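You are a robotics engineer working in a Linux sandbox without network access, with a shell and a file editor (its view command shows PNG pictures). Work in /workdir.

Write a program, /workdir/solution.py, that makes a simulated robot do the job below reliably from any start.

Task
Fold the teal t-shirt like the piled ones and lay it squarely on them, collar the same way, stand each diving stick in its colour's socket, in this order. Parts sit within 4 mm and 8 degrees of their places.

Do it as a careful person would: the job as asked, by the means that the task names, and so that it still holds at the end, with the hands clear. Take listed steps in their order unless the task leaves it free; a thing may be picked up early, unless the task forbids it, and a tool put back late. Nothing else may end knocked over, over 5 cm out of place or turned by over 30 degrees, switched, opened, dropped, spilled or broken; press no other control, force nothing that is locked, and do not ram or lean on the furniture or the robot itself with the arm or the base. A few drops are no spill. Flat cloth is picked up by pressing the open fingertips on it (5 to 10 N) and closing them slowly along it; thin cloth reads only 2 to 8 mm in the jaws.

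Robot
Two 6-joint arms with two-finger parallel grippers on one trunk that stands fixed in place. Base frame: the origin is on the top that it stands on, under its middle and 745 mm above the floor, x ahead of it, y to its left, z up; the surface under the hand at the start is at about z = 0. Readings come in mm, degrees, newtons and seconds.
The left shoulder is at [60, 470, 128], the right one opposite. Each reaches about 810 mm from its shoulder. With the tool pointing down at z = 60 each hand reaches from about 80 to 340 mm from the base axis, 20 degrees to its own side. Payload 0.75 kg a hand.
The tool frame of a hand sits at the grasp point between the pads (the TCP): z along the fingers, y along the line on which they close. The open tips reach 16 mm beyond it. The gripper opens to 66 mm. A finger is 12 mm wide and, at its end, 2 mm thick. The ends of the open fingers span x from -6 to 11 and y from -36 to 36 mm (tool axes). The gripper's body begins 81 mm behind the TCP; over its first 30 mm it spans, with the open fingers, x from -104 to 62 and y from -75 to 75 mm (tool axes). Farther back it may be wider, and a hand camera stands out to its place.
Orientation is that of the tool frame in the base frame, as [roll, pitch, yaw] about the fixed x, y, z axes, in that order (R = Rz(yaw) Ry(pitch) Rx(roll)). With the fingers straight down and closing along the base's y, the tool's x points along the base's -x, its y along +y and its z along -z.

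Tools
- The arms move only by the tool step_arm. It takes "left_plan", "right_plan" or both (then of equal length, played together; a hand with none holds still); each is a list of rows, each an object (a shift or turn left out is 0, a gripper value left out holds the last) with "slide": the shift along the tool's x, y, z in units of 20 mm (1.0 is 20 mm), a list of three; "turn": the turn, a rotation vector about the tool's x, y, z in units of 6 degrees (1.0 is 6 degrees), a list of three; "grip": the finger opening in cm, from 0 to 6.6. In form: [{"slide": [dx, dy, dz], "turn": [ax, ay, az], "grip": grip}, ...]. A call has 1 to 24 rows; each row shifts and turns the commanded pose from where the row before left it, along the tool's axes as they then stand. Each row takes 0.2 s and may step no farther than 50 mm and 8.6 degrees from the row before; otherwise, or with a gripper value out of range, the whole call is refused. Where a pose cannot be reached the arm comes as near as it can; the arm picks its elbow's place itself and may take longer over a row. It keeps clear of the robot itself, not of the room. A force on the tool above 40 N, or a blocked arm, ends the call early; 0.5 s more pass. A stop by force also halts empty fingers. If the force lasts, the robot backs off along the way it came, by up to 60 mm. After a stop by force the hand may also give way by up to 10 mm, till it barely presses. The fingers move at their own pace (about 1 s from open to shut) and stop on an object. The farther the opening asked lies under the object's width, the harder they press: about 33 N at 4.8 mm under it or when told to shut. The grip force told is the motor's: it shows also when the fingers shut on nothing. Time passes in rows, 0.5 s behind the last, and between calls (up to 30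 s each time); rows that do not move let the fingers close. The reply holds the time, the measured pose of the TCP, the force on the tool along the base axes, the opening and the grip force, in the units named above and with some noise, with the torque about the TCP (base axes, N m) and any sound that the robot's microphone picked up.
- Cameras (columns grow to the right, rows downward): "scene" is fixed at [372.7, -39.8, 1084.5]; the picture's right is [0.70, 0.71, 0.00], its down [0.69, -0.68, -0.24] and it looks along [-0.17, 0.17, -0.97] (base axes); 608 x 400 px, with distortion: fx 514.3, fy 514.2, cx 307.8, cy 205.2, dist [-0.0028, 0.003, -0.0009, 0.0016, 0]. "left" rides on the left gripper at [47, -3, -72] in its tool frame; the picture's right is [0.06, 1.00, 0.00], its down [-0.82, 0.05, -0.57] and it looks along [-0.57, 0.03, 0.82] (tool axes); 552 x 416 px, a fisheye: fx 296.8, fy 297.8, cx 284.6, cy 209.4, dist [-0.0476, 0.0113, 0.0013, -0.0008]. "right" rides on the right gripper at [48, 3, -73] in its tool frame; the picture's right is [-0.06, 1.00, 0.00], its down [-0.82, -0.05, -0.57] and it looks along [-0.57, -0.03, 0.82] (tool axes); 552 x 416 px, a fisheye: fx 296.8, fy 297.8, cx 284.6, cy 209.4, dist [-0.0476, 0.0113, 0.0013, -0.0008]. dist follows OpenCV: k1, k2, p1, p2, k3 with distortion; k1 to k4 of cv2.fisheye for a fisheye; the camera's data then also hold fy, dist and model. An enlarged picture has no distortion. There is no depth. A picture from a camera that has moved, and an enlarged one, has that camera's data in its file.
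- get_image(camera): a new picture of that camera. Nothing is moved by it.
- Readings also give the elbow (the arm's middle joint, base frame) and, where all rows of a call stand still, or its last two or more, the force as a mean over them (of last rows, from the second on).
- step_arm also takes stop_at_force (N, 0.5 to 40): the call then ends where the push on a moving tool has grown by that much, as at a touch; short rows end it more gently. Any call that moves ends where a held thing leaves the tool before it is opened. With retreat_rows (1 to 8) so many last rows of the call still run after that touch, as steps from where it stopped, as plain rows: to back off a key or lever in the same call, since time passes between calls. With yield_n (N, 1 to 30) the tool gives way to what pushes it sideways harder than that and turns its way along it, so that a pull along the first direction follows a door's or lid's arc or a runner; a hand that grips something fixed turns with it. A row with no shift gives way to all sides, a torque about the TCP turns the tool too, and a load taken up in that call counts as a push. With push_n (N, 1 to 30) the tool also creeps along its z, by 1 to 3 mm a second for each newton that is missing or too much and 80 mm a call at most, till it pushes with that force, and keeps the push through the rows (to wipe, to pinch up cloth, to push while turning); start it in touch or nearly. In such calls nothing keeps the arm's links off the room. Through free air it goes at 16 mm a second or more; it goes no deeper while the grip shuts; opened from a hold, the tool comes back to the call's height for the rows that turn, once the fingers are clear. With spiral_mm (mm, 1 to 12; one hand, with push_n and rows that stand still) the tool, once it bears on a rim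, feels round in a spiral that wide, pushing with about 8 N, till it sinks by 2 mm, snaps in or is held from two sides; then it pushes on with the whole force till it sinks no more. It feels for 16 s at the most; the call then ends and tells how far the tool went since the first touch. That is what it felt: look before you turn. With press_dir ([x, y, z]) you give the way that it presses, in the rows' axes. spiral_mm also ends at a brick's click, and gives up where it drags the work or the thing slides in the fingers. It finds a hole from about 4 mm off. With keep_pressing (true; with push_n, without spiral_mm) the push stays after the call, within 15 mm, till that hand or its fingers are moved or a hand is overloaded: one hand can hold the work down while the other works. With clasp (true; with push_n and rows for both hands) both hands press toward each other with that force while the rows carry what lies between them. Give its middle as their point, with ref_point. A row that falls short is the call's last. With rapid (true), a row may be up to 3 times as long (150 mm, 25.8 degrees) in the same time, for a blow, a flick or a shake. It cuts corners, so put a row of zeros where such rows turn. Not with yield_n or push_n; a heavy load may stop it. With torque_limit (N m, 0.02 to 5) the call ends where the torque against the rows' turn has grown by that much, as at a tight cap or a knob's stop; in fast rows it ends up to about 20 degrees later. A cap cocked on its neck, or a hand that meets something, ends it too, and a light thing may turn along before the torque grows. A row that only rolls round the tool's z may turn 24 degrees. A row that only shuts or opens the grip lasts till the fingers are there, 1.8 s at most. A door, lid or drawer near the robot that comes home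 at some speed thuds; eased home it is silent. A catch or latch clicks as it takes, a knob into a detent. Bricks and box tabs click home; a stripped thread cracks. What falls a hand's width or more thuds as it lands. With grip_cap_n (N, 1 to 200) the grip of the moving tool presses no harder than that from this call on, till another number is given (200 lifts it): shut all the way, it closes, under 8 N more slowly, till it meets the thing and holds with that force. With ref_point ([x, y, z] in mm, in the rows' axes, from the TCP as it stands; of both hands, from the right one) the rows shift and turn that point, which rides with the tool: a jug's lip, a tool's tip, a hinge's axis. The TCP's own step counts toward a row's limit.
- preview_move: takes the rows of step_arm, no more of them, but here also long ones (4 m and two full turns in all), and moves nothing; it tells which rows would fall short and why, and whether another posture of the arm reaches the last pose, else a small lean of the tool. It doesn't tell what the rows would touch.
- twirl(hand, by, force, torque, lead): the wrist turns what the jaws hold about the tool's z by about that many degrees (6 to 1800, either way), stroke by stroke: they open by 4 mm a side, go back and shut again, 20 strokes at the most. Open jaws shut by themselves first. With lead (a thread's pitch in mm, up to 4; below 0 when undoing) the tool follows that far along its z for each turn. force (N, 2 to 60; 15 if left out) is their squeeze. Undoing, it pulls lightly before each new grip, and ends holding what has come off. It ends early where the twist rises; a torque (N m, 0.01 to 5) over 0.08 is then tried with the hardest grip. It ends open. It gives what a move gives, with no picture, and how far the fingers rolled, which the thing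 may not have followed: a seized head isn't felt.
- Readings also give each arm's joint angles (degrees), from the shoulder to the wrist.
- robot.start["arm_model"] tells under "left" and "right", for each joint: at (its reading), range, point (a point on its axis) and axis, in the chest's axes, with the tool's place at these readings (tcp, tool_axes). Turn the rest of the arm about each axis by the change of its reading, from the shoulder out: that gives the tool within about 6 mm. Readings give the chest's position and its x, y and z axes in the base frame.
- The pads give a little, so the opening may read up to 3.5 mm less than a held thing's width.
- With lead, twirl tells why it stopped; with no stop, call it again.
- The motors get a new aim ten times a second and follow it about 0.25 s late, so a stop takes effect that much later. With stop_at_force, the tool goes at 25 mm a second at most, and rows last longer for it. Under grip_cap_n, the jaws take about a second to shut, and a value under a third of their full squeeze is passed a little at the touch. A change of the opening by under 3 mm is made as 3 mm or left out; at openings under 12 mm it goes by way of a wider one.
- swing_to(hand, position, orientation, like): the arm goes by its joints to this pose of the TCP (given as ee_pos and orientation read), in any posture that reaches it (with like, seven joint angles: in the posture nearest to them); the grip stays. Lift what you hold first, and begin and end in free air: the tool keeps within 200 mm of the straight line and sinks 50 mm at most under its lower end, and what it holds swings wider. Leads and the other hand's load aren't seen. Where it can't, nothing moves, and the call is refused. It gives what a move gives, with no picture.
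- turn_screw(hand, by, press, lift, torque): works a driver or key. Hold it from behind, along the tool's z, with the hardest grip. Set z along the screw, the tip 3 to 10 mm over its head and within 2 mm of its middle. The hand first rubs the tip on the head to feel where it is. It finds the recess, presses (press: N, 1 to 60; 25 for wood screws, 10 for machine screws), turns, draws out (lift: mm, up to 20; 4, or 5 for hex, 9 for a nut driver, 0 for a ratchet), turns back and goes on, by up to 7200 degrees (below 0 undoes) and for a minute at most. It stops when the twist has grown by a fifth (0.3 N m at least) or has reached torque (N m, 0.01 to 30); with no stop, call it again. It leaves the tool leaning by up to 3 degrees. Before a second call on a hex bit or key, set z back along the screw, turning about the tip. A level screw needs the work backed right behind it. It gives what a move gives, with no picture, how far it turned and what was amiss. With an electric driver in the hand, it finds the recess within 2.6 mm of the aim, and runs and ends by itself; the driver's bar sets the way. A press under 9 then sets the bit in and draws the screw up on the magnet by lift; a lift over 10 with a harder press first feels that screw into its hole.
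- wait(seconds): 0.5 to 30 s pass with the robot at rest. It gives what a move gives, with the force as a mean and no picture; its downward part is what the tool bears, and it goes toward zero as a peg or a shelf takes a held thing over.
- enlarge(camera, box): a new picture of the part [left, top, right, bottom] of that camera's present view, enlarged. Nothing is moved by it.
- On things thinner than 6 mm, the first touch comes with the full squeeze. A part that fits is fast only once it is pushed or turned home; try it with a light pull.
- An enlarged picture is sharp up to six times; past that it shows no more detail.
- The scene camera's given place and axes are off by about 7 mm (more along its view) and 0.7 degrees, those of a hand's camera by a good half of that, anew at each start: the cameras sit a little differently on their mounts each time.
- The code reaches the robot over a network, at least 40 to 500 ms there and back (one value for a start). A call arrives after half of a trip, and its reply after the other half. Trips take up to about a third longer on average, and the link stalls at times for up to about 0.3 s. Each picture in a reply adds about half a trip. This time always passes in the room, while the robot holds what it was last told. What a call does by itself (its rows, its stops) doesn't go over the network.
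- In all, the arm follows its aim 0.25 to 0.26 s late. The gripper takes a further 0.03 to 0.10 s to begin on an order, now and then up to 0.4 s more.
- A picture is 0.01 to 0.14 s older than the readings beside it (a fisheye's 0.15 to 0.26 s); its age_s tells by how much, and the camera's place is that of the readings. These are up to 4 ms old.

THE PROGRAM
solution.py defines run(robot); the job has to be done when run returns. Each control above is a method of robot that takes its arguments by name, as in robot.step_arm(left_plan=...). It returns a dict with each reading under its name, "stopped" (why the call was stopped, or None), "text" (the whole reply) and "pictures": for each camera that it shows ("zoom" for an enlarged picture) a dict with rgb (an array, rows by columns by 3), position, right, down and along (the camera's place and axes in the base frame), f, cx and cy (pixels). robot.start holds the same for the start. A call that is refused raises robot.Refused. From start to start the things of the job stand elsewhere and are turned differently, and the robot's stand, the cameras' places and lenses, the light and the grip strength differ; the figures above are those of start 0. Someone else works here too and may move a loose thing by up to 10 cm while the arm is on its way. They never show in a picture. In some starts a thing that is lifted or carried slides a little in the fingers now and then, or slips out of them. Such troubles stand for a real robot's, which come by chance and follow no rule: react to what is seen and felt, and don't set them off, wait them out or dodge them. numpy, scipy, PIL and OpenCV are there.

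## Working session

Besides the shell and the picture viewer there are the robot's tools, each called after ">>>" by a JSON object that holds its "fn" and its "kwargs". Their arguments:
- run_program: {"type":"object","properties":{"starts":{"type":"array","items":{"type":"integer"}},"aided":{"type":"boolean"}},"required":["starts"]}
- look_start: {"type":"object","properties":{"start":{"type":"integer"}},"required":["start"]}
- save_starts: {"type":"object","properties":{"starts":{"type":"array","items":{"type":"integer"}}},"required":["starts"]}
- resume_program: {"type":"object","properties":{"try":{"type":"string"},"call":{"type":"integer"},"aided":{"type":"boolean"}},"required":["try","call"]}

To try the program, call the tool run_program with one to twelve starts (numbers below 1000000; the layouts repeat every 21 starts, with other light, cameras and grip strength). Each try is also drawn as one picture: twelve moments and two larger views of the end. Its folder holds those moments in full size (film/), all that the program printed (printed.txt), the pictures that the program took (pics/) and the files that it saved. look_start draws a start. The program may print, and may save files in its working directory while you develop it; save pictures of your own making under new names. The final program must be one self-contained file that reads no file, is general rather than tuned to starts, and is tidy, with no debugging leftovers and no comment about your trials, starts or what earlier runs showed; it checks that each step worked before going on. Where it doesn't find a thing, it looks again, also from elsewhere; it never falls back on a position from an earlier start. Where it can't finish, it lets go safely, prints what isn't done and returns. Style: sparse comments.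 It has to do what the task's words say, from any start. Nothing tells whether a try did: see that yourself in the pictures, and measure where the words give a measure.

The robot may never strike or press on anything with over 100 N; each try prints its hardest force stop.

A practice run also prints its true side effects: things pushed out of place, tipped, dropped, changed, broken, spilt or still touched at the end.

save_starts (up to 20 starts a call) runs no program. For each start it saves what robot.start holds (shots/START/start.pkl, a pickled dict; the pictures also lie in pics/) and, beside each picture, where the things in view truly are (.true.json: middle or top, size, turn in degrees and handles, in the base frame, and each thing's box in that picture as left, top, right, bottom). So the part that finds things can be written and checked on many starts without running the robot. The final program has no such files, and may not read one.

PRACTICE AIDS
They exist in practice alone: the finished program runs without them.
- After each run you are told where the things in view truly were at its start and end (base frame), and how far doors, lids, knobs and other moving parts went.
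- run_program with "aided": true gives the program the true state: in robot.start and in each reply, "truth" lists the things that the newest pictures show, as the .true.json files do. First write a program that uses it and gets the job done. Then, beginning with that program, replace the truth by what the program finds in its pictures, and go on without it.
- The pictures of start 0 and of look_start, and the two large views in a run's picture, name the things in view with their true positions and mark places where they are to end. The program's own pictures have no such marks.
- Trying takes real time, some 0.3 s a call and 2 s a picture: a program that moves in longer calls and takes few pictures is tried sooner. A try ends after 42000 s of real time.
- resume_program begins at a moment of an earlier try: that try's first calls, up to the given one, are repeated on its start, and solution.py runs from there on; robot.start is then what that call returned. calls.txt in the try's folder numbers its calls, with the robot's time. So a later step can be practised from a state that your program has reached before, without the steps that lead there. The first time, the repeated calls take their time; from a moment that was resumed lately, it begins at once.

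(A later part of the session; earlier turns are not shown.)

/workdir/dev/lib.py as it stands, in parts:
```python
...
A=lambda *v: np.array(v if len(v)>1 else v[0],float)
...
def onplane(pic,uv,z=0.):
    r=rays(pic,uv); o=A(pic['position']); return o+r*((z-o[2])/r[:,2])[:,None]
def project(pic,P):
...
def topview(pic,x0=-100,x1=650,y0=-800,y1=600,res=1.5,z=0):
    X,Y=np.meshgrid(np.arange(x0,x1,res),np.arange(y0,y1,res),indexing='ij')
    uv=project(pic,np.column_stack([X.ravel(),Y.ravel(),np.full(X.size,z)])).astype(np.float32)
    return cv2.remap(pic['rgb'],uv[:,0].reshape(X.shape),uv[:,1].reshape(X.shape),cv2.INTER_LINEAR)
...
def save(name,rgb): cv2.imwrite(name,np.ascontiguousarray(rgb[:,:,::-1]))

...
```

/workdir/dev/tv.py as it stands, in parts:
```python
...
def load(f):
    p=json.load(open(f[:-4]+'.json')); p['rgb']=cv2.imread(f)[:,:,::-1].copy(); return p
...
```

>>> {"fn": "run_program", "kwargs": {"starts": [3,8,12,26], "aided": true}}

```text
start 3: the program ran to its end; ended at 103 s after 97 calls; force stops 0; side effects: none; picture: runs/010_start3/film.png
truly, at the start (base frame, mm): teal t-shirt middle [328.0, -341.0, 26.0], its own corners (two of the hem, then the upper outer ends) [[309.0, -339.0, 1.0], [357.0, -386.0, 1.0], [387.0, -416.0, 5.0], [245.0, -287.0, 1.0]], the middle of its top edge [358.0, -452.0, 1.0], 24% lying open; red diving stick middle [411.0, 279.0, 8.0], turned -27.0 degrees; yellow diving stick middle [471.0, 65.0, 8.0], turned 140.0 degrees; green diving stick middle [375.0, 121.0, 8.0], turned -15.0 degrees; blue diving stick middle [468.0, 267.0, 8.0], turned 17.0 degrees; pink diving stick middle [369.0, 260.0, 8.0], turned 32.0 degrees; purple diving stick middle [383.0, -14.0, 8.0], turned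 -175.0 degrees; folded white t-shirt middle [212.0, 83.0, 31.0], turned 94.0 degrees; diving stick stand middle [245.0, 285.0, 18.0], turned -180.0 degrees; folded orange t-shirt middle [210.0, 89.0, 10.0], turned 92.0 degrees
truly, at the end (base frame, mm): teal t-shirt middle [328.0, -341.0, 26.0], its own corners (two of the hem, then the upper outer ends) [[309.0, -339.0, 1.0], [357.0, -386.0, 1.0], [387.0, -416.0, 5.0], [245.0, -287.0, 1.0]], the middle of its top edge [358.0, -452.0, 1.0], 24% lying open; red diving stick middle [411.0, 279.0, 8.0], turned -27.0 degrees; yellow diving stick middle [471.0, 65.0, 8.0], turned 140.0 degrees; green diving stick middle [375.0, 121.0, 8.0], turned -15.0 degrees; blue diving stick middle [468.0, 267.0, 8.0], turned 17.0 degrees; pink diving stick middle [369.0, 260.0, 8.0], turned 32.0 degrees; purple diving stick middle [383.0, -14.0, 8.0], turned -175.0 degrees

start 8: the program ran to its end; ended at 108 s after 97 calls; force stops 0; side effects: none; picture: runs/010_start8/film.png
truly, at the start (base frame, mm): teal t-shirt middle [312.0, -221.0, 26.0], its own corners (two of the hem, then the upper outer ends) [[293.0, -224.0, 1.0], [351.0, -258.0, 1.0], [387.0, -279.0, 5.0], [219.0, -189.0, 1.0]], the middle of its top edge [367.0, -322.0, 1.0], 24% lying open; red diving stick middle [469.0, 363.0, 8.0], turned -28.0 degrees; yellow diving stick middle [523.0, 161.0, 8.0], turned 132.0 degrees; green diving stick middle [418.0, 158.0, 8.0], turned 1.0 degrees; blue diving stick middle [511.0, 359.0, 8.0], turned 6.0 degrees; pink diving stick middle [400.0, 353.0, 8.0], turned 49.0 degrees; purple diving stick middle [472.0, 223.0, 8.0], turned 164.0 degrees; diving stick stand middle [295.0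, 385.0, 18.0], turned -180.0 degrees; folded white t-shirt middle [237.0, 120.0, 31.0], turned 93.0 degrees; folded orange t-shirt middle [236.0, 127.0, 10.0], turned 91.0 degrees
truly, at the end (base frame, mm): teal t-shirt middle [312.0, -221.0, 26.0], its own corners (two of the hem, then the upper outer ends) [[293.0, -224.0, 1.0], [351.0, -258.0, 1.0], [387.0, -279.0, 5.0], [219.0, -189.0, 1.0]], the middle of its top edge [367.0, -322.0, 1.0], 24% lying open; red diving stick middle [469.0, 363.0, 8.0], turned -28.0 degrees; yellow diving stick middle [523.0, 161.0, 8.0], turned 132.0 degrees; green diving stick middle [418.0, 158.0, 8.0], turned 1.0 degrees; blue diving stick middle [511.0, 359.0, 8.0], turned 6.0 degrees; pink diving stick middle [400.0, 353.0, 8.0], turned 49.0 degrees; purple diving stick middle [472.0, 223.0, 8.0], turned 164.0 degrees; diving stick stand middle [295.0, 385.0, 18.0], turned -180.0 degrees

start 12: the program ran to its end; ended at 115 s after 97 calls; force stops 0; side effects: none; picture: runs/010_start12/film.png
truly, at the start (base frame, mm): teal t-shirt middle [291.0, -342.0, 26.0], its own corners (two of the hem, then the upper outer ends) [[273.0, -337.0, 1.0], [311.0, -392.0, 1.0], [335.0, -426.0, 5.0], [219.0, -274.0, 1.0]], the middle of its top edge [300.0, -457.0, 1.0], 24% lying open; red diving stick middle [468.0, 210.0, 8.0], turned -30.0 degrees; yellow diving stick middle [526.0, 53.0, 8.0], turned 124.0 degrees; green diving stick middle [397.0, 31.0, 8.0], turned 4.0 degrees; blue diving stick middle [517.0, 226.0, 8.0], turned 7.0 degrees; pink diving stick middle [416.0, 226.0, 8.0], turned 46.0 degrees; purple diving stick middle [468.0, -7.0, 8.0], turned 161.0 degrees; diving stick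 stand middle [295.0, 235.0, 18.0], turned -180.0 degrees; folded white t-shirt middle [207.0, -74.0, 31.0], turned 109.0 degrees; folded orange t-shirt middle [204.0, -69.0, 10.0], turned 107.0 degrees
truly, at the end (base frame, mm): teal t-shirt middle [291.0, -342.0, 26.0], its own corners (two of the hem, then the upper outer ends) [[273.0, -337.0, 1.0], [311.0, -392.0, 1.0], [335.0, -426.0, 5.0], [219.0, -274.0, 1.0]], the middle of its top edge [300.0, -457.0, 1.0], 24% lying open; red diving stick middle [468.0, 210.0, 8.0], turned -30.0 degrees; yellow diving stick middle [526.0, 53.0, 8.0], turned 124.0 degrees; green diving stick middle [397.0, 31.0, 8.0], turned 4.0 degrees; blue diving stick middle [517.0, 226.0, 8.0], turned 7.0 degrees; pink diving stick middle [416.0, 226.0, 8.0], turned 46.0 degrees; purple diving stick middle [468.0, -7.0, 8.0], turned 161.0 degrees

start 26: the program ran to its end; ended at 141 s after 97 calls; force stops 0; side effects: none; picture: runs/010_start26/film.png
truly, at the start (base frame, mm): teal t-shirt middle [271.0, -158.0, 26.0], its own corners (two of the hem, then the upper outer ends) [[252.0, -157.0, 1.0], [302.0, -201.0, 1.0], [335.0, -228.0, 5.0], [185.0, -109.0, 1.0]], the middle of its top edge [308.0, -267.0, 1.0], 24% lying open; red diving stick middle [460.0, 346.0, 8.0], turned -33.0 degrees; yellow diving stick middle [510.0, 197.0, 8.0], turned 117.0 degrees; green diving stick middle [400.0, 123.0, 8.0], turned 3.0 degrees; blue diving stick middle [517.0, 356.0, 8.0], turned 1.0 degrees; pink diving stick middle [411.0, 352.0, 8.0], turned 26.0 degrees; purple diving stick middle [470.0, 210.0, 8.0], turned 162.0 degrees; folded white t-shirt middle [214.0, 91.0, 31.0], turned 113.0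 degrees; folded orange t-shirt middle [212.0, 100.0, 10.0], turned 111.0 degrees; diving stick stand middle [295.0, 385.0, 18.0], turned -180.0 degrees
truly, at the end (base frame, mm): teal t-shirt middle [271.0, -158.0, 26.0], its own corners (two of the hem, then the upper outer ends) [[252.0, -157.0, 1.0], [302.0, -201.0, 1.0], [335.0, -228.0, 5.0], [185.0, -109.0, 1.0]], the middle of its top edge [308.0, -267.0, 1.0], 24% lying open; red diving stick middle [460.0, 346.0, 8.0], turned -33.0 degrees; yellow diving stick middle [510.0, 197.0, 8.0], turned 117.0 degrees; green diving stick middle [400.0, 123.0, 8.0], turned 3.0 degrees; blue diving stick middle [517.0, 356.0, 8.0], turned 1.0 degrees; pink diving stick middle [411.0, 352.0, 8.0], turned 26.0 degrees; purple diving stick middle [470.0, 210.0, 8.0], turned 162.0 degrees; diving stick stand middle [295.0, 385.0, 18.0], turned -180.0 degrees
```

```bash
cd /workdir; python - <<'EOF'
import pickle,sys; sys.path.insert(0,'dev')
from lib import *
st,out=pickle.load(open('runs/010_start8/cal.pkl','rb'))
ims=[cv2.resize(o[2]['rgb'],(390,294),interpolation=cv2.INTER_AREA) for o in out]
idx=[1,2,5,6,8,9,14,15,16,19,23,24,25,26,28,29]
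ims=[ims[i].copy() for i in idx]
for i,m in zip(idx,ims): cv2.putText(m,str(i),(3,14),0,.5,(255,0,0),1)
save('dev/t.png',np.vstack([np.hstack(ims[i:i+4]) for i in range(0,16,4)]))
print(out[5][1]['text']); print({k:v for k,v in out[5][2].items() if k!='rgb'}); print(out[5][3][:2])
EOF
```

```text
t: 7.2
left_ee_pos: [328.6, 304.8, 257.6]
left_orientation: [178.5, -10.6, 148.1]
left_contact_force: [-8.1, 6.6, -6.1]
left_mean force: [-8.16, 5.31, -6.85]
left_wrist_torque: [-0.1, -0.26, 0.0]
left_width: 66.0
left_grasp_force: 0.1
left_joint angles: [32.5, -1.2, 0.0, 86.5, -1.4, 105.3, 0.1]
left_elbow: [104.9, 442.0, 429.0]
right_ee_pos: [199.3, -699.5, 297.2]
right_orientation: [179.1, 0.1, 140.0]
right_contact_force: [-2.5, 5.3, -5.5]
right_mean force: [-2.24, 5.1, -5.86]
right_wrist_torque: [-0.34, -0.06, -0.05]
right_width: 66.0
right_grasp_force: 0.1
right_joint angles: [-59.3, -15.7, 0.0, 93.4, 0.8, 102.6, -19.3]
right_elbow: [47.9, -449.0, 433.0]
chest position: [0.1, 0.1, 128.1]
chest axes: [[1.0, 0.0, 0.0], [0.0, 1.0, 0.0], [0.0, 0.0, 1.0]]
{'position': array([297.2, 318.7, 338.5]), 'right': array([0.4814, 0.8758, 0.0357]), 'down': array([ 0.7895, -0.4509,  0.4165]), 'along': array([ 0.3809, -0.1724, -0.9084]), 'f': 296.8, 'cx': 284.6, 'cy': 209.4, 'fy': 297.8, 'dist': array([-0.0476,  0.0113,  0.0013, -0.0008]), 'model': 'fisheye', 'age_s': 0.221}
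[{'name': 'teal t-shirt', 'centre': [312.0, -221.0, 26.0], 'corners': [[181.0, -189.0, 7.0], [335.0, -334.0, 8.0], [427.0, -199.0, 5.0], [329.0, -122.0, 31.0]], 'top_z': 73.0, 'own_corners': [[293.0, -224.0, 1.0], [351.0, -258.0, 1.0], [387.0, -279.0, 5.0], [219.0, -189.0, 1.0]], 'lies_open': 0.24, 'neck': [367.0, -322.0, 1.0]}, {'name': 'red diving stick', 'centre': [469.0, 363.0, 8.0], 'size': [16.0, 19.0, 120.0], 'yaw': -28.0, 'tilt': 90, 'foot_top_z': [0.0, 16.0]}]
```

View /workdir/dev/t.png

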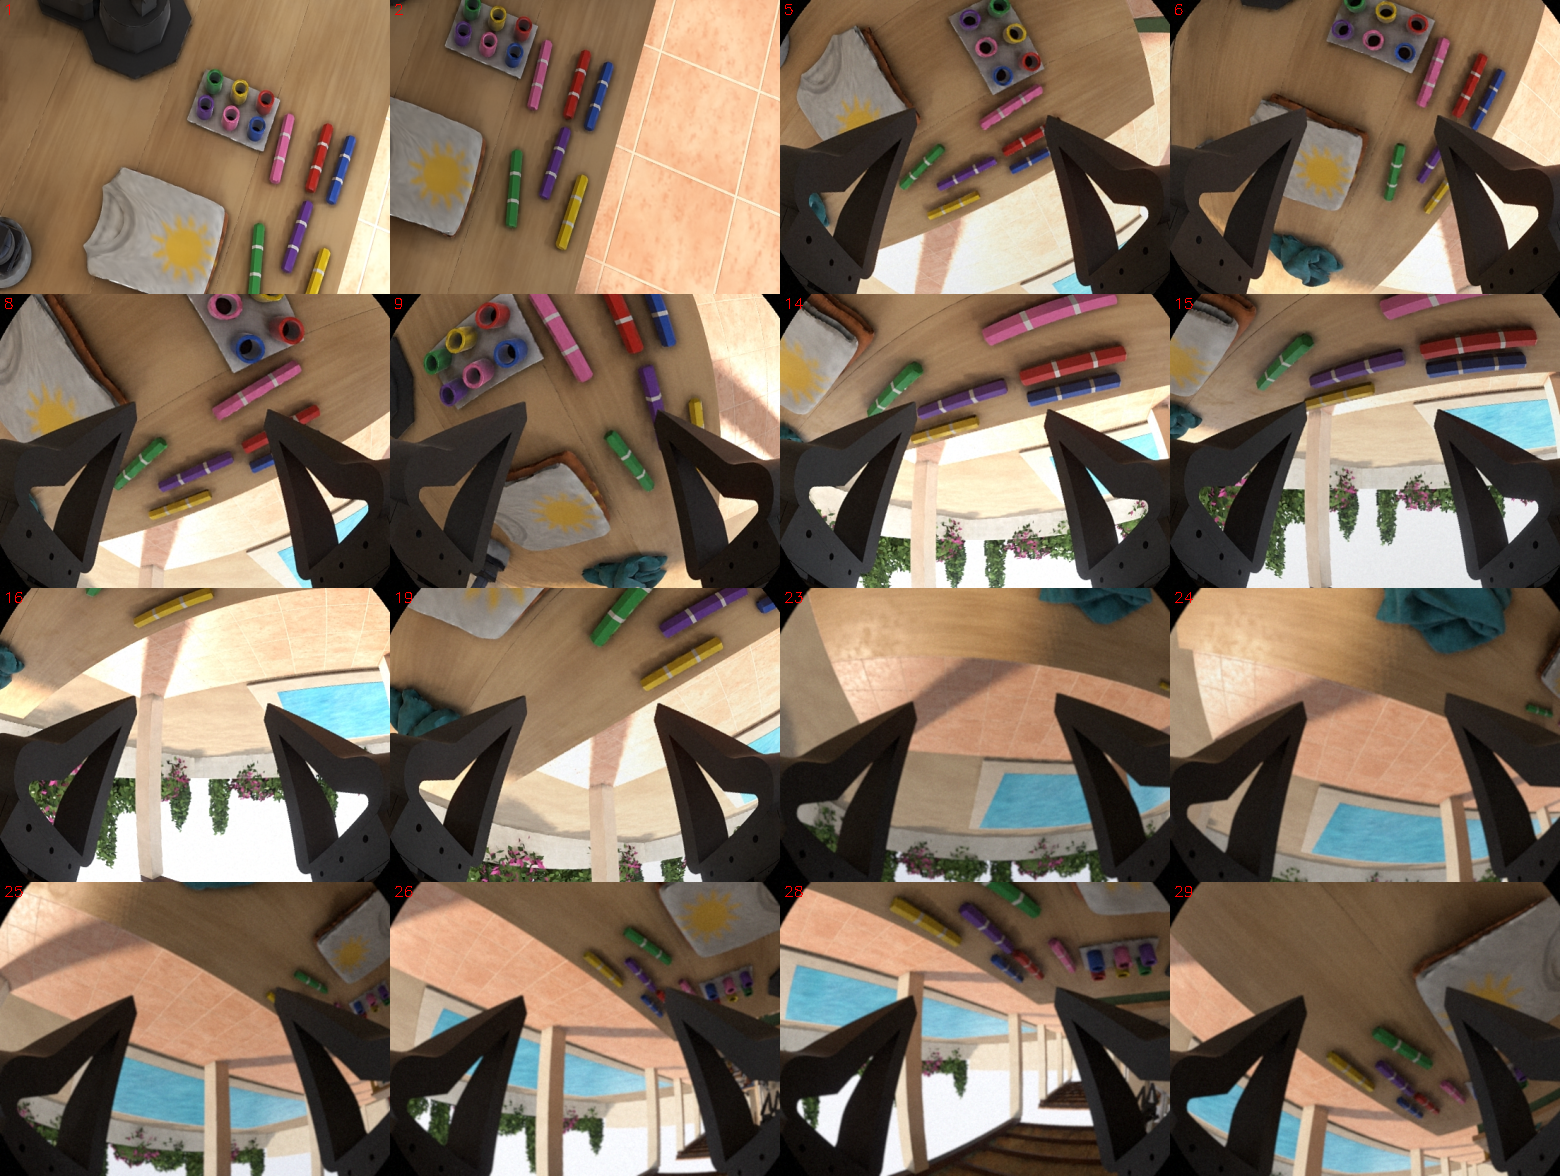

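```bash
cd /workdir; cat > dev/calan.py <<'EOF'
import pickle,sys; sys.path.insert(0,'/workdir/dev')
from lib import *
from scipy.optimize import least_squares
HUE={'red':(176,5),'yellow':(21,32),'green':(50,80),'blue':(104,120),'purple':(124,146),'pink':(155,174)}
SOCK={'purple':(-50,-25),'green':(-50,25),'pink':(0,-25),'yellow':(0,25),'blue':(50,-25),'red':(50,25)}
def cmask(hsv,c):
    a,b=HUE[c]; h=hsv[...,0]; m=((h>=a)&(h<=b)) if a<b else ((h>=a)|(h<=b))
    return (m&(hsv[...,1]>{'pink':70,'yellow':165,'red':140}.get(c,100))&(hsv[...,2]>35)).astype(np.uint8)
def moved(p,x):
    q=dict(p); R=Rot.from_rotvec(x[3:],degrees=True).as_matrix()
    q['position']=A(p['position'])+x[:3]
    for k in('right','down','along'): q[k]=R@A(p[k])
    return q
def feats(p,T):
    rgb=cv2.resize(p['rgb'],None,fx=3,fy=3,interpolation=cv2.INTER_CUBIC); hsv=cv2.cvtColor(rgb,cv2.COLOR_RGB2HSV); F=[]
    S=A(T['diving stick stand']['centre'])
    for c in HUE:
        m=cv2.morphologyEx(cmask(hsv,c),cv2.MORPH_OPEN,np.ones((3,3)))
        t=T[c+' diving stick']; C=A(t['centre']); a=np.radians(t['yaw']); ax=A(-np.sin(a),np.cos(a),0)
        F.append((c,m,C,A(S[0]+SOCK[c][0],S[1]+SOCK[c][1],36)))
    return F,hsv
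if __name__=='__main__':
    st,out=pickle.load(open('/workdir/runs/010_start8/cal.pkl','rb')); T={t['name']:t for t in st['truth']}
    print([(k,v['yaw']) for k,v in T.items() if 'yaw' in v])
    ims=[]
    for i in (1,5,8,9):
        p=out[i][2]; im=p['rgb'].copy(); hsv=cv2.cvtColor(im,cv2.COLOR_RGB2HSV); lab=np.zeros_like(im)
        for c,col in zip(HUE,[(255,0,0),(255,255,0),(0,255,0),(0,0,255),(128,0,255),(255,128,192)]):
            lab[cmask(hsv,c)>0]=col
            S=A(T['diving stick stand']['centre'])
            for P in (T[c+' diving stick']['centre'],A(S[0]+SOCK[c][0],S[1]+SOCK[c][1],36)):
                u=project(p,P)[0]; cv2.drawMarker(im,tuple(int(v) for v in u),(0,255,255),0,8)
        ims.append(np.vstack([im[:300,50:450],lab[:300,50:450]]))
    save('/workdir/dev/t.png',np.hstack(ims))
EOF
python dev/calan.py
```

```text
[('red diving stick', -28.0), ('yellow diving stick', 132.0), ('green diving stick', 1.0), ('blue diving stick', 6.0), ('pink diving stick', 49.0), ('purple diving stick', 164.0), ('diving stick stand', -180.0), ('folded white t-shirt', 93.0), ('folded orange t-shirt', 91.0)]
```

View /workdir/dev/t.png

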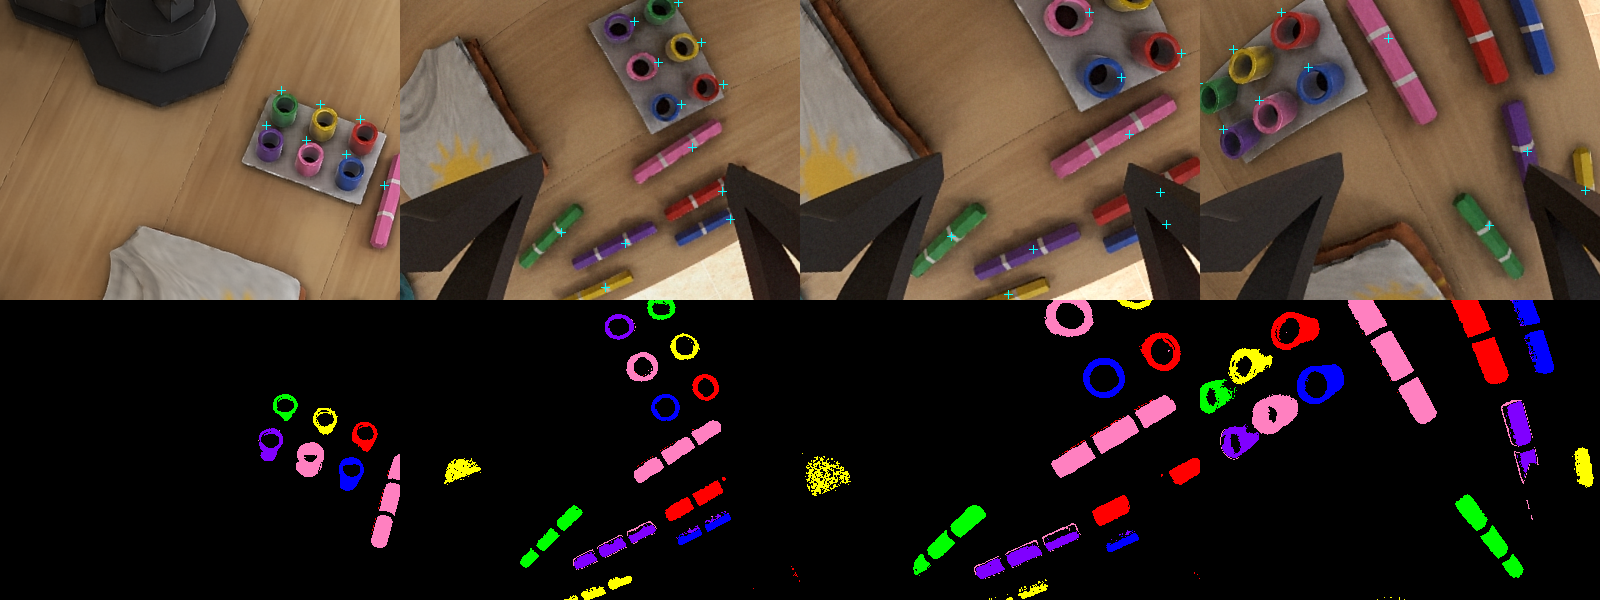

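```bash
cd /workdir; cat > dev/calan2.py <<'EOF'
from calan import *
def blobs(p,c,hsv):
    m=cv2.morphologyEx(cmask(hsv,c),cv2.MORPH_OPEN,np.ones((4,4)))
    n,l,s,ce=cv2.connectedComponentsWithStats(m)
    return [np.argwhere(l==i)[:,::-1] for i in range(1,n) if s[i,4]>120]
def cen(pts):
    h=cv2.convexHull(pts.astype(np.float32)); M=cv2.moments(h); return A(M['m10'],M['m01'])/max(M['m00'],1e-6),M['m00']
def solids(T,dirs):
    S=A(T['diving stick stand']['centre']); O=[]; a=np.radians(np.arange(0,360,30))
    for c in HUE:
        C=A(T[c+' diving stick']['centre']); d=dirs.get(c,A(0,1,0)); n=A(-d[1],d[0],0); b=a[::2]
        O.append((c,np.vstack([C+d*e+np.outer(np.cos(b),n)*9.3+np.outer(np.sin(b),[0,0,9.3]) for e in(-60,60)])))
        O.append((c,np.vstack([np.column_stack([S[0]+SOCK[c][0]+15*np.cos(a),S[1]+SOCK[c][1]+15*np.sin(a),0*a+z]) for z in(4,36)])))
    return O
def solve(p,O,x0=None,prior=(8,4)):
    hsv=cv2.cvtColor(cv2.resize(p['rgb'],None,fx=3,fy=3,interpolation=cv2.INTER_CUBIC),cv2.COLOR_RGB2HSV); B={c:[(b-1)/3 for b in blobs(p,c,hsv)] for c in HUE}
    x=np.zeros(6) if x0 is None else x0; M=[]
    for it,(tol,atol) in enumerate([(25,.5),(12,.35),(6,.3),(5,.3)]):
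        q=moved(p,x); M=[]
        for c,P in O:
            u=project(q,P)
            if it and (u.min()<2 or u[:,0].max()>p['rgb'].shape[1]-2 or u[:,1].max()>p['rgb'].shape[0]-2): continue
            h=cv2.convexHull(u.astype(np.float32)); got=[b for b in B[c] if cv2.pointPolygonTest(h,tuple(b.mean(0)),True)>-tol]
            if not got: continue
            o,ao=cen(np.vstack(got)); e,ae=cen(u)
            if abs(np.log(ao/ae+1e-9))<atol and ae>60: M.append((P,o,ao/ae,np.vstack(got),c))
        if len(M)<3: return None
        f=lambda x:np.r_[np.concatenate([cen(project(moved(p,x),P))[0]-o for P,o,*_ in M]),x[:3]/prior[0]*.7,x[3:]/prior[1]*.7]
        r=least_squares(f,x,loss='soft_l1',diff_step=None,x_scale=[4,4,4,1,1,1],jac=lambda x:np.column_stack([(f(x+d)-f(x-d))/2/np.abs(d).sum() for d in np.diag([.5,.5,.5,.1,.1,.1])])); x=r.x
    return x,M,np.sqrt(np.mean(r.fun[:-6]**2))
if __name__=='__main__':
  res={}
  for k in sys.argv[1:]:
    st,out=pickle.load(open(f'/workdir/runs/010_start{k}/cal.pkl','rb')); T={t['name']:t for t in st['truth']}; dirs={}
    for o in out[:5]:
        r=solve(o[2],solids(T,dirs),prior=(7,.7))
        if r is None: continue
        for P,_,_,pts,c in r[1]:
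            if len(P)==12 and np.ptp(P[:,2])<20:
                W=onplane(moved(o[2],r[0]),pts,8); dirs[c]=np.linalg.svd(W-W.mean(0),full_matrices=False)[2][0]
        print(k,o[0],r[0].round(1),len(r[1]),round(r[2],2))
    O=solids(T,dirs); res[k]=[]
    for i,(h,rd,p,_) in enumerate(out[5:],5):
        r=solve(p,O)
        if r is None or len(r[1])<5: continue
        x=r[0]; R=Rot.from_euler('xyz',rd[h+'_orientation'],degrees=True).as_matrix(); tcp=A(rd[h+'_ee_pos']); tip=tcp+R[:,2]*16
        d=x[:3]+(Rot.from_rotvec(x[3:],degrees=True).as_matrix()-np.eye(3))@(tip-p['position'])
        print(i,h[0],np.round(np.delete(rd[h+'_joint angles'],2)).astype(int),'n',len(r[1]),'rms %.1f'%r[2],'cam',x[:3].round(0),'rot(tool)',(R.T@x[3:]).round(1),'tip',d.round(0))
        res[k].append((h,rd,p,r[1],x))
  pickle.dump(res,open('/tmp/cal.pkl','wb'))
EOF
cd dev; time python calan2.py 8 3 12 26
```

```text
8 scene [-2.6  6.5 -8.5  0.5  0.3  0.3] 9 0.34
8 zoom [ -3.    4.6 -12.9   0.6   0.2   0.5] 7 0.46
8 zoom [ -3.5   5.6 -13.3   0.6   0.3   0.3] 9 0.32
5 l [ 32  -1  86  -1 105   0] n 8 rms 0.5 cam [-0.  2. -2.] rot(tool) [-2.5  0.7 -0.7] tip [ 1.  6. -2.]
6 l [ 32  -1  85   0 106 -40] n 8 rms 0.5 cam [-1.  5. -1.] rot(tool) [-1.8  2.  -0.6] tip [ 1.  9. -3.]
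7 l [ 32   0  85   0 106  39] n 5 rms 0.6 cam [-4. -4. -1.] rot(tool) [-3.  -1.8 -1.1] tip [-2.  1.  1.]
9 l [ 25   8  93   0  79 -90] n 5 rms 0.3 cam [0. 2. 2.] rot(tool) [0.4 3.1 1. ] tip [ 1.  7. -1.]
10 l [25  8 92  0 79 90] n 7 rms 0.6 cam [0. 5. 0.] rot(tool) [ 0.2 -1.1  0.4] tip [1. 6. 1.]
13 l [ 18 -13 110   0  83   0] n 6 rms 0.7 cam [-7.  6. -5.] rot(tool) [-2.2 -0.7  0.7] tip [-5.  9. -4.]
20 l [ 32  -1  87   0 104   0] n 10 rms 0.9 cam [-7.  2. -4.] rot(tool) [-3.3 -0.2 -0.5] tip [-3.  6. -3.]
27 r [57 28 63  0 49  0] n 6 rms 0.2 cam [-0.  8. -4.] rot(tool) [ 1.2 -1.9 -1.2] tip [ 1.  9. -1.]
28 r [58 32 68  0 33  0] n 5 rms 0.4 cam [ 3.  8. -4.] rot(tool) [ 0.  -2.1 -1.7] tip [ 2. 10. -0.]
3 scene [-1.5  4.9 -5.3  0.4  0.1  0.1] 8 0.31
3 zoom [-1.3  3.6 -2.   0.3 -0.   0.1] 3 0.61
3 zoom [ -3.7  10.  -13.8   0.3  -0.1   0.5] 6 0.65
3 zoom [-7.1  7.9 -6.9  0.2 -0.3  0.1] 9 0.67
5 l [ 32  -1  86  -1 105   0] n 7 rms 0.4 cam [-2.  0. -2.] rot(tool) [-4.8  0.6  0. ] tip [ 1.  7. -2.]
6 l [ 32  -1  85   0 106 -40] n 9 rms 0.4 cam [-0.  5. -2.] rot(tool) [-2.7  2.2  0.3] tip [ 2. 10. -3.]
7 l [ 32  -1  85   0 106  39] n 6 rms 3.0 cam [-4.  0. -3.] rot(tool) [-4.3 -2.4  0.2] tip [-0.  7.  0.]
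8 l [ 32  -6 110   0  76   1] n 6 rms 1.0 cam [ 3.  1. -0.] rot(tool) [-4.8  1.4  2.3] tip [ 5.  7. -1.]
11 l [ 32  -5 109   0  76   1] n 6 rms 1.0 cam [ 3.  1. -0.] rot(tool) [-4.6  1.3  2.3] tip [ 4.  7. -1.]
20 l [ 32   0  86   0 105   0] n 8 rms 0.4 cam [-1.  1. -1.] rot(tool) [-4.5  0.8  0.2] tip [ 2.  8. -1.]
26 r [53 14 73  0 64  0] n 5 rms 0.3 cam [ 4. -4. -1.] rot(tool) [ 0.6  1.6 -2.6] tip [ 3. -4. -3.]
27 r [57 28 64  0 48  0] n 5 rms 0.4 cam [-2. -2. -2.] rot(tool) [ 1.1  1.3 -2.4] tip [-3. -3. -4.]
28 r [59 32 68  0 34  0] n 5 rms 0.5 cam [ 0. -2. -2.] rot(tool) [ 0.6  1.4 -2.7] tip [-1. -2. -5.]
29 r [57 31 61  0 80  0] n 6 rms 0.5 cam [ 7. -1.  1.] rot(tool) [ 0.4  2.3 -2. ] tip [ 4. -3. -1.]
31 r [ 57  30  60   0  80 -59] n 6 rms 0.4 cam [ 2. -1. -2.] rot(tool) [-1.   1.9 -2.3] tip [ 1. -5. -4.]
32 r [53 14 72  0 64  0] n 5 rms 0.3 cam [ 4. -3. -0.] rot(tool) [ 0.7  1.7 -2.6] tip [ 2. -4. -3.]
12 scene [  0.8  -2.3 -13.8  -0.4  -0.4   0.5] 8 0.36
12 zoom [ 1.2 -1.7 -3.  -0.4 -0.6  0.2] 4 0.35
12 zoom [ -0.6   0.9 -23.8  -0.5  -0.5   0.4] 12 0.54
5 l [ 32  -1  86  -1 106   0] n 7 rms 0.5 cam [  1.   7. -10.] rot(tool) [-2.3 -0.3  3.7] tip [  2.   7. -10.]
6 l [ 32  -1  86   0 105 -40] n 7 rms 0.7 cam [  4.   5. -10.] rot(tool) [-1.5  1.   3.7] tip [  2.   7. -10.]
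7 l [ 32  -1  86   0 105  40] n 5 rms 0.5 cam [  1.  11. -12.] rot(tool) [-1.1 -1.   3.5] tip [  3.  10. -11.]
8 l [ 32  -5 110   0  76   0] n 7 rms 1.0 cam [ -0.  11. -13.] rot(tool) [-1.4 -1.5  4.4] tip [  1.   8. -12.]
9 l [ 25   8  93   0  79 -90] n 7 rms 2.7 cam [-4. -3. -7.] rot(tool) [-1.4  2.4  4.8] tip [-4.  1. -9.]
11 l [ 32  -5 110   0  76   0] n 7 rms 0.8 cam [ -0.  12. -13.] rot(tool) [-0.9 -1.6  4.2] tip [  1.   9. -12.]
12 l [ 45  -3 100   0  74   0] n 7 rms 0.8 cam [ -2.   8. -14.] rot(tool) [-2.8 -1.8  4.6] tip [ -0.   6. -12.]
20 l [ 32   0  86   1 105   0] n 7 rms 0.5 cam [ 1.  4. -9.] rot(tool) [-3.   0.1  4.1] tip [ 2.  5. -9.]
25 r [40 -1 79  0 82  0] n 6 rms 0.2 cam [-1. -1.  2.] rot(tool) [-0.6 -0.  -0.4] tip [-1. -0.  2.]
26 r [53 14 73  0 64  0] n 7 rms 0.2 cam [ 1. -3.  2.] rot(tool) [-0.8  0.  -0.5] tip [-0. -2.  2.]
27 r [57 29 63  0 49  0] n 6 rms 0.2 cam [ 1. -3.  1.] rot(tool) [-0.7  0.1 -0.3] tip [-0. -2.  1.]
28 r [58 32 68  0 34  0] n 5 rms 0.3 cam [ 3. -2.  3.] rot(tool) [-0.9  0.5 -0.6] tip [ 2. -2.  2.]
29 r [57 31 62  0 79  0] n 5 rms 0.6 cam [ 5. -5.  1.] rot(tool) [-1.9 -0.  -0.6] tip [ 2. -3.  1.]
30 r [57 30 60  0 80 60] n 5 rms 0.5 cam [ 1. -4.  0.] rot(tool) [-0.6  0.5 -0.6] tip [ 1. -3.  0.]
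31 r [ 57  30  60   0  79 -60] n 5 rms 0.1 cam [1. 0. 2.] rot(tool) [-1.  -0.5 -0.3] tip [-1. -0.  2.]
32 r [53 14 72  1 64 -1] n 7 rms 0.2 cam [-1. -1.  3.] rot(tool) [-0.4  0.2 -0.4] tip [-2. -1.  3.]
26 scene [ -2.5   1.6 -10.1  -0.1  -0.3   0. ] 9 0.32
26 zoom [-0.5  1.7 -4.6 -0.4 -0.1 -0.5] 4 0.66
26 zoom [ -1.8   4.8 -14.3  -0.2  -0.3   0.1] 6 0.6
26 zoom [ -1.8   3.1 -11.2  -0.2  -0.2  -0. ] 5 0.29
5 l [ 32  -1  87  -1 105   0] n 8 rms 0.7 cam [-2. -0. -8.] rot(tool) [ 2.  -0.9 -2.6] tip [-2. -2. -8.]
6 l [ 32  -1  85   0 105 -40] n 6 rms 0.4 cam [ 1. -0. -4.] rot(tool) [ 2.1 -1.6 -2.3] tip [ 1. -3. -3.]
7 l [ 32   0  85   0 106  40] n 7 rms 0.5 cam [-4. -5. -8.] rot(tool) [ 0.7 -0.4 -2.8] tip [-4. -4. -7.]
9 l [ 25   7  94   0  78 -90] n 6 rms 0.2 cam [-4.  1. -5.] rot(tool) [-0.2 -2.3 -2.9] tip [-3. -3. -2.]
10 l [25  9 92  0 80 90] n 7 rms 0.5 cam [ 4.  9. -1.] rot(tool) [ 0.4  2.4 -3.5] tip [-0.  6. -3.]
12 l [45 -3 98  0 74  0] n 6 rms 0.4 cam [ 3.  1. -2.] rot(tool) [ 2.2  0.  -3.2] tip [ 2.  0. -2.]
13 l [ 18 -13 110   0  82  -1] n 6 rms 0.7 cam [ -7.   1. -10.] rot(tool) [ 2.  -2.5 -2.9] tip [-4. -1. -8.]
18 l [37 -9 83  0 86  0] n 5 rms 0.4 cam [ 5.  3. -2.] rot(tool) [ 2.7 -0.  -2.8] tip [ 4.  2. -2.]
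20 l [ 32   0  86   0 105   0] n 7 rms 0.8 cam [-1.  0. -7.] rot(tool) [ 2.1 -0.8 -2.5] tip [-1. -2. -7.]
27 r [57 28 64 -1 48  0] n 5 rms 0.5 cam [-8. 10.  1.] rot(tool) [ 1.  -1.9 -0.9] tip [-6. 10.  4.]
28 r [58 32 68  0 34  0] n 5 rms 0.6 cam [-10.  16.   5.] rot(tool) [ 1.1 -1.2 -1.5] tip [-9. 16.  7.]
real	0m58.755s
user	1m0.449s
sys	0m2.190s
```

```bash
cd /workdir/dev; cat > calan3.py <<'EOF'
from calan2 import *
res=pickle.load(open('/tmp/cal.pkl','rb'))
def model(h,rd,p,x):
    q=np.delete(rd[h+'_joint angles'],2); p0,R0=fk(h,q)[:2]; p1,R1=fk(h,q+x[:6])[:2]
    D=R1@R0.T; Rm=R1@Rot.from_rotvec(x[9:12],degrees=True).as_matrix()@R1.T
    o=dict(p); o['position']=p1+D@(A(p['position'])-p0)+R1@x[6:9]
    for k in('right','down','along'): o[k]=Rm@D@A(p[k])
    return o
for k,v in res.items():
    for h in('left','right'):
        V=[o for o in v if o[0]==h]
        if len(V)<3: continue
        sig=A(2,2,2,3,3,3,2.5,2.5,2.5,.3,.3,.3)
        def f(x): return np.r_[np.concatenate([np.concatenate([cen(project(q,P))[0]-o for P,o,*_ in M]) for q,M in[(model(h,rd,p,x),M) for _,rd,p,M,_ in V]]),x/sig*.7]
        r=least_squares(f,np.zeros(12),loss='soft_l1',jac=lambda x:np.column_stack([(f(x+d)-f(x-d))/2/np.abs(d).sum() for d in np.diag(sig*.1)]))
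        e=np.abs(r.fun[:-12]); i=0; per=[]
        for o in V: n=2*len(o[3]); per.append(round(float(np.median(e[i:i+n])),1)); i+=n
        print(k,h,'dq',r.x[:6].round(1),'mount',r.x[6:].round(1),'med',per)
        rd=V[0][1]; q=np.delete(rd[h+'_joint angles'],2); print('    fk-read',(fk(h,q)[0]-rd[h+'_ee_pos']).round(1))
EOF
python calan3.py; python - <<'EOF'
import pickle,json
s=pickle.load(open('/workdir/shots/3/start.pkl','rb')); print(s.keys()); print(s['arm_model']['right'])
EOF
```

```text
8 left dq [ 0.8 -0.3  0.6 -2.8 -0.1  0.7] mount [ 1.8 -1.6  0.7 -0.1  0.2  0. ] med [0.4, 0.5, 0.8, 0.4, 0.4, 0.6, 0.6]
    fk-read [ 0.4 -0.6 -0.1]
3 left dq [ 0.8  0.  -0.2 -3.5  0.9 -0.5] mount [-0.9  1.   3.1 -0.4 -0.1 -0. ] med [0.5, 0.4, 0.3, 0.7, 0.6, 0.4]
    fk-read [-0. -0. -0.]
3 right dq [ 0.1  0.5 -0.8 -1.6  2.1 -1.7] mount [-2.9 -0.4  0.6 -0.5  0.2 -0. ] med [0.3, 0.2, 0.4, 0.5, 0.4, 0.2]
    fk-read [0.3 0.5 0.4]
12 left dq [ 0.7 -0.9  1.3 -2.2 -0.7 -3.4] mount [-2.7  1.8  7.2 -0.1  0.1  0. ] med [0.4, 0.4, 0.4, 1.2, 0.7, 0.7, 0.8, 0.4]
    fk-read [ 0.4 -0.1 -0.5]
12 right dq [-0.1 -0.2  0.3  0.5  0.1 -0.6] mount [ 0.1 -0.9 -1.4 -0.3 -0.4  0. ] med [0.2, 0.2, 0.2, 0.3, 0.6, 0.3, 0.2, 0.3]
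    fk-read [-0.1  0.1  0.2]
26 left dq [-1.1 -0.2  0.6  2.  -0.4  1.8] mount [-3.3  0.3  2.2  0.1 -0.3 -0. ] med [0.4, 0.2, 0.6, 0.6, 0.4, 0.4, 0.9, 0.7, 0.6]
    fk-read [ 0.5 -0.3 -0.3]
dict_keys(['stopped', 'text', 't', 'left_ee_pos', 'left_orientation', 'left_contact_force', 'left_wrist_torque', 'left_width', 'left_grasp_force', 'left_joint angles', 'left_elbow', 'right_ee_pos', 'right_orientation', 'right_contact_force', 'right_wrist_torque', 'right_width', 'right_grasp_force', 'right_joint angles', 'right_elbow', 'chest position', 'chest axes', 'pictures', 'arm_model'])
{'at': [61.91, 27.76, 0.0, 44.98, 0.06, 108.26, 61.54], 'range': [[-175.0, 175.0], [-104.0, 70.0], [0.0, 0.0], [2.0, 178.0], [-175.0, 175.0], [-105.0, 126.0], [-175.0, 175.0]], 'point': [[60.0, -470.0, -48.0], [60.0, -470.0, 0.0], [60.0, -470.0, 0.0], [150.6, -300.2, 237.8], [240.5, -131.8, 297.1], [285.5, -47.5, 326.8], [284.5, -49.1, 222.1]], 'axis': [[0.0, 0.0, 1.0], [-0.8822, 0.4709, 0.0], [0.0, 0.0, 0.0], [-0.8822, 0.4709, 0.0], [0.4497, 0.8425, 0.2968], [-0.8824, 0.4706, 0.0011], [-0.0091, -0.0148, -0.9998]], 'slides': [False, False, False, False, False, False, False], 'tcp': [283.8, -50.5, 127.1], 'tool_axes': [[-0.9999, -0.0059, 0.0084], [-0.006, 0.9999, -0.0148], [-0.0083, -0.0148, -0.9999]]}
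```

```bash
cd /workdir
cd dev; cat > colan.py <<'EOF'
from calan2 import *
import json
rows=[]; crops=[]
for k in range(23):
    st=pickle.load(open(f'/workdir/shots/{k}/start.pkl','rb')); T={t['name']:t for c in('scene','left','right') for t in json.load(open(f'/workdir/shots/{k}/pics/000_{c}.true.json'))['things']}
    for cam in('scene','left','right'):
        p=st['pictures'][cam]; X,Y=np.meshgrid(np.arange(150,500,10.),np.arange(-500,560,10.)); P=np.column_stack([X.ravel(),Y.ravel(),0*X.ravel()]); u=project(p,P).round().astype(int)
        ok=(u[:,0]>=0)&(u[:,0]<p['rgb'].shape[1])&(u[:,1]>=0)&(u[:,1]<p['rgb'].shape[0]); u=u[ok]
        px=cv2.blur(p['rgb'],(3,3))[u[:,1],u[:,0]]; hs=cv2.cvtColor(px[None],cv2.COLOR_RGB2HSV)[0]
        w=px[(hs[:,0]>6)&(hs[:,0]<28)&(hs[:,1]>45)&(hs[:,1]<175)&(hs[:,2]>60)]; wood=np.median(w,0)
        rows.append(wood); 
        if cam=='left': crops.append(p['rgb'][130:230,130:430])
        if k<8: print(k,cam,wood,cv2.cvtColor(wood.astype(np.uint8)[None,None],cv2.COLOR_RGB2HSV)[0,0],len(w), p['rgb'].shape, round(p['f']),round(p['cx']))
        if cam!='scene' and k<3:
            R=Rot.from_euler('xyz',st[cam+'_orientation'],degrees=True).as_matrix(); print('     ',(R.T@(A(p['position'])-st[cam+'_ee_pos'])).round(1),(R.T@A(p['right'])).round(3),(R.T@A(p['along'])).round(3))
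W=A(rows); print(W.mean(0),W.min(0),W.max(0),np.log(W[:,0]/W[:,1]).std(),np.log(W[:,2]/W[:,1]).std())
H=max(c.shape[0] for c in crops)
save('t.png',np.vstack([np.hstack(crops[i:i+5]) for i in range(0,20,5)]))
EOF
python colan.py
```

```text
0 scene [150. 120.  89.] [ 15 104 150] 1776 (400, 608, 3) 514 308
0 left [151. 133. 105.] [ 18  78 151] 1548 (416, 552, 3) 297 285
      [ 47.2  -3.2 -72.1] [ 0.061  0.998 -0.002] [-0.573  0.036  0.819]
0 right [176. 148. 116.] [ 16  87 176] 1766 (416, 552, 3) 297 285
      [ 45.9   2.  -72.4] [-0.059  0.998 -0.002] [-0.573 -0.032  0.819]
1 scene [175. 134.  96.] [ 14 115 175] 2533 (400, 608, 3) 442 308
1 left [156. 127.  93.] [ 16 103 156] 2111 (416, 552, 3) 297 285
      [ 47.1  -3.2 -73.6] [0.061 0.998 0.   ] [-0.574  0.035  0.818]
1 right [181. 148. 112.] [ 16  97 181] 1471 (416, 552, 3) 297 285
      [ 47.9   4.6 -72.3] [-0.059  0.998  0.001] [-0.575 -0.035  0.817]
2 scene [115.  87.  59.] [ 15 124 115] 2158 (400, 608, 3) 400 308
2 left [164. 128.  90.] [ 15 115 164] 2028 (416, 552, 3) 297 285
      [ 47.9  -3.6 -73.8] [ 0.06   0.998 -0.   ] [-0.575  0.035  0.818]
2 right [172. 140.  97.] [ 17 111 172] 1300 (416, 552, 3) 297 285
      [ 45.8   2.5 -72.5] [-0.061  0.998 -0.001] [-0.576 -0.034  0.817]
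3 scene [149. 116.  80.] [ 16 118 149] 2228 (400, 608, 3) 474 308
3 left [174. 132.  92.] [ 15 120 174] 1894 (416, 552, 3) 297 285
3 right [159. 128.  92.] [ 16 107 159] 1588 (416, 552, 3) 297 285
4 scene [123.  95.  63.] [ 16 124 123] 2088 (400, 608, 3) 473 308
4 left [158.  123.5  83. ] [ 16 121 158] 978 (416, 552, 3) 297 285
4 right [154. 127.  90.] [ 17 106 154] 1571 (416, 552, 3) 297 285
5 scene [156. 128.  91.] [ 17 106 156] 2054 (400, 608, 3) 512 308
5 left [251. 210. 156.] [ 17  97 251] 1243 (416, 552, 3) 297 285
5 right [185. 157. 119.] [ 17  91 185] 1661 (416, 552, 3) 297 285
6 scene [114.  89.  63.] [ 15 114 114] 2242 (400, 608, 3) 406 308
6 left [112.  91.  68.] [ 16 100 112] 1779 (416, 552, 3) 297 285
6 right [136. 111.  82.] [ 16 101 136] 1203 (416, 552, 3) 297 285
7 scene [156. 119.  84.] [ 15 118 156] 2476 (400, 608, 3) 546 308
7 left [156. 132.  98.] [ 18  95 156] 1655 (416, 552, 3) 297 285
7 right [149. 129. 101.] [ 18  82 149] 1703 (416, 552, 3) 297 285
[154.93478261 125.03623188  90.27536232] [93. 72. 49.] [251. 210. 156.] 0.03980774319574677 0.04470561230203172
```

View /workdir/dev/t.png

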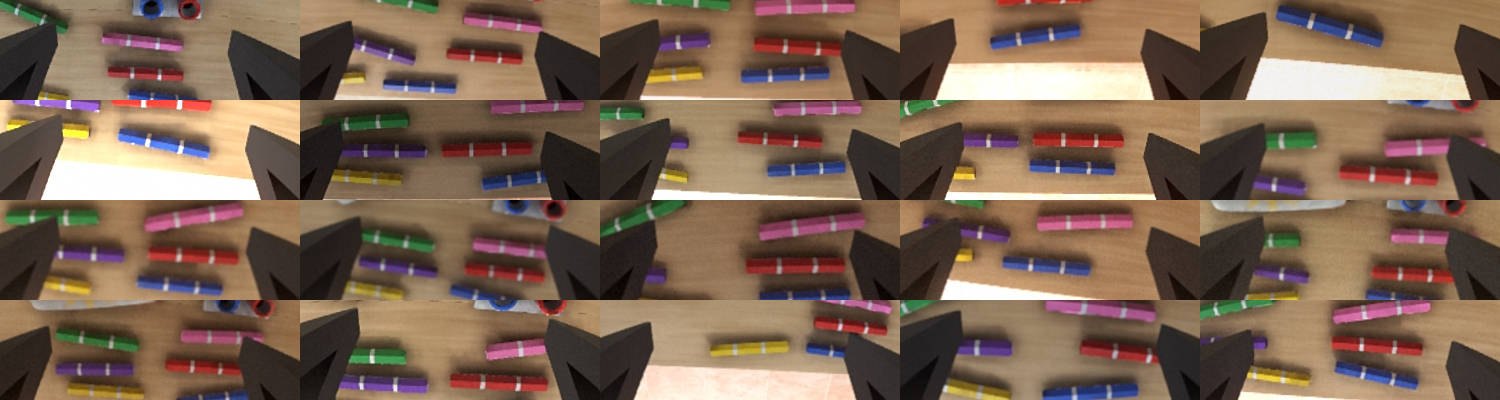

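```bash
cd /workdir/dev; cat > colan2.py <<'EOF'
from calan2 import *
import json
def wb(p):
    X,Y=np.meshgrid(np.arange(150,500,10.),np.arange(-500,560,10.)); P=np.column_stack([X.ravel(),Y.ravel(),0*X.ravel()]); u=project(p,P).round().astype(int)
    ok=(u[:,0]>=0)&(u[:,0]<p['rgb'].shape[1])&(u[:,1]>=0)&(u[:,1]<p['rgb'].shape[0]); u=u[ok]
    px=cv2.blur(p['rgb'],(3,3))[u[:,1],u[:,0]]; hs=cv2.cvtColor(px[None],cv2.COLOR_RGB2HSV)[0]
    w=px[(hs[:,0]>6)&(hs[:,0]<28)&(hs[:,1]>45)&(hs[:,1]<175)&(hs[:,2]>60)]; wood=np.median(w,0)
    return (p['rgb']*(A(155,125,90)/wood)/255).astype(np.float32)
allp=[]
for k in range(23):
    st=pickle.load(open(f'/workdir/shots/{k}/start.pkl','rb'))
    for cam in('scene','left','right'):
        p=st['pictures'][cam]; q=dict(p); q['rgb']=wb(p); tv=topview(q,100,500,-520,540,2.5); hsv=cv2.cvtColor(cv2.GaussianBlur(tv,(0,0),.7),cv2.COLOR_RGB2HSV).reshape(-1,3); allp.append(hsv[hsv[:,2]>.17])
a=np.vstack(allp); H,_,_=np.histogram2d(a[:,1],(a[:,0]+40)%360,bins=(100,360),range=((0,1),(0,360)))
im=cv2.applyColorMap((np.log1p(H)/np.log1p(H.max())*255).astype(np.uint8),cv2.COLORMAP_TURBO); im=cv2.resize(im,None,fx=4,fy=4,interpolation=0)
for h in range(-40,320,20): cv2.putText(im,str(h),((h+40)*4,12),0,.4,(255,255,255)); im[:, (h+40)*4]//=2
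for s in range(0,100,10): cv2.putText(im,str(s),(0,s*4+10),0,.4,(255,255,255)); im[s*4]//=2
cv2.imwrite('t.png',im)
EOF
python colan2.py
```

```text
(no output)
```

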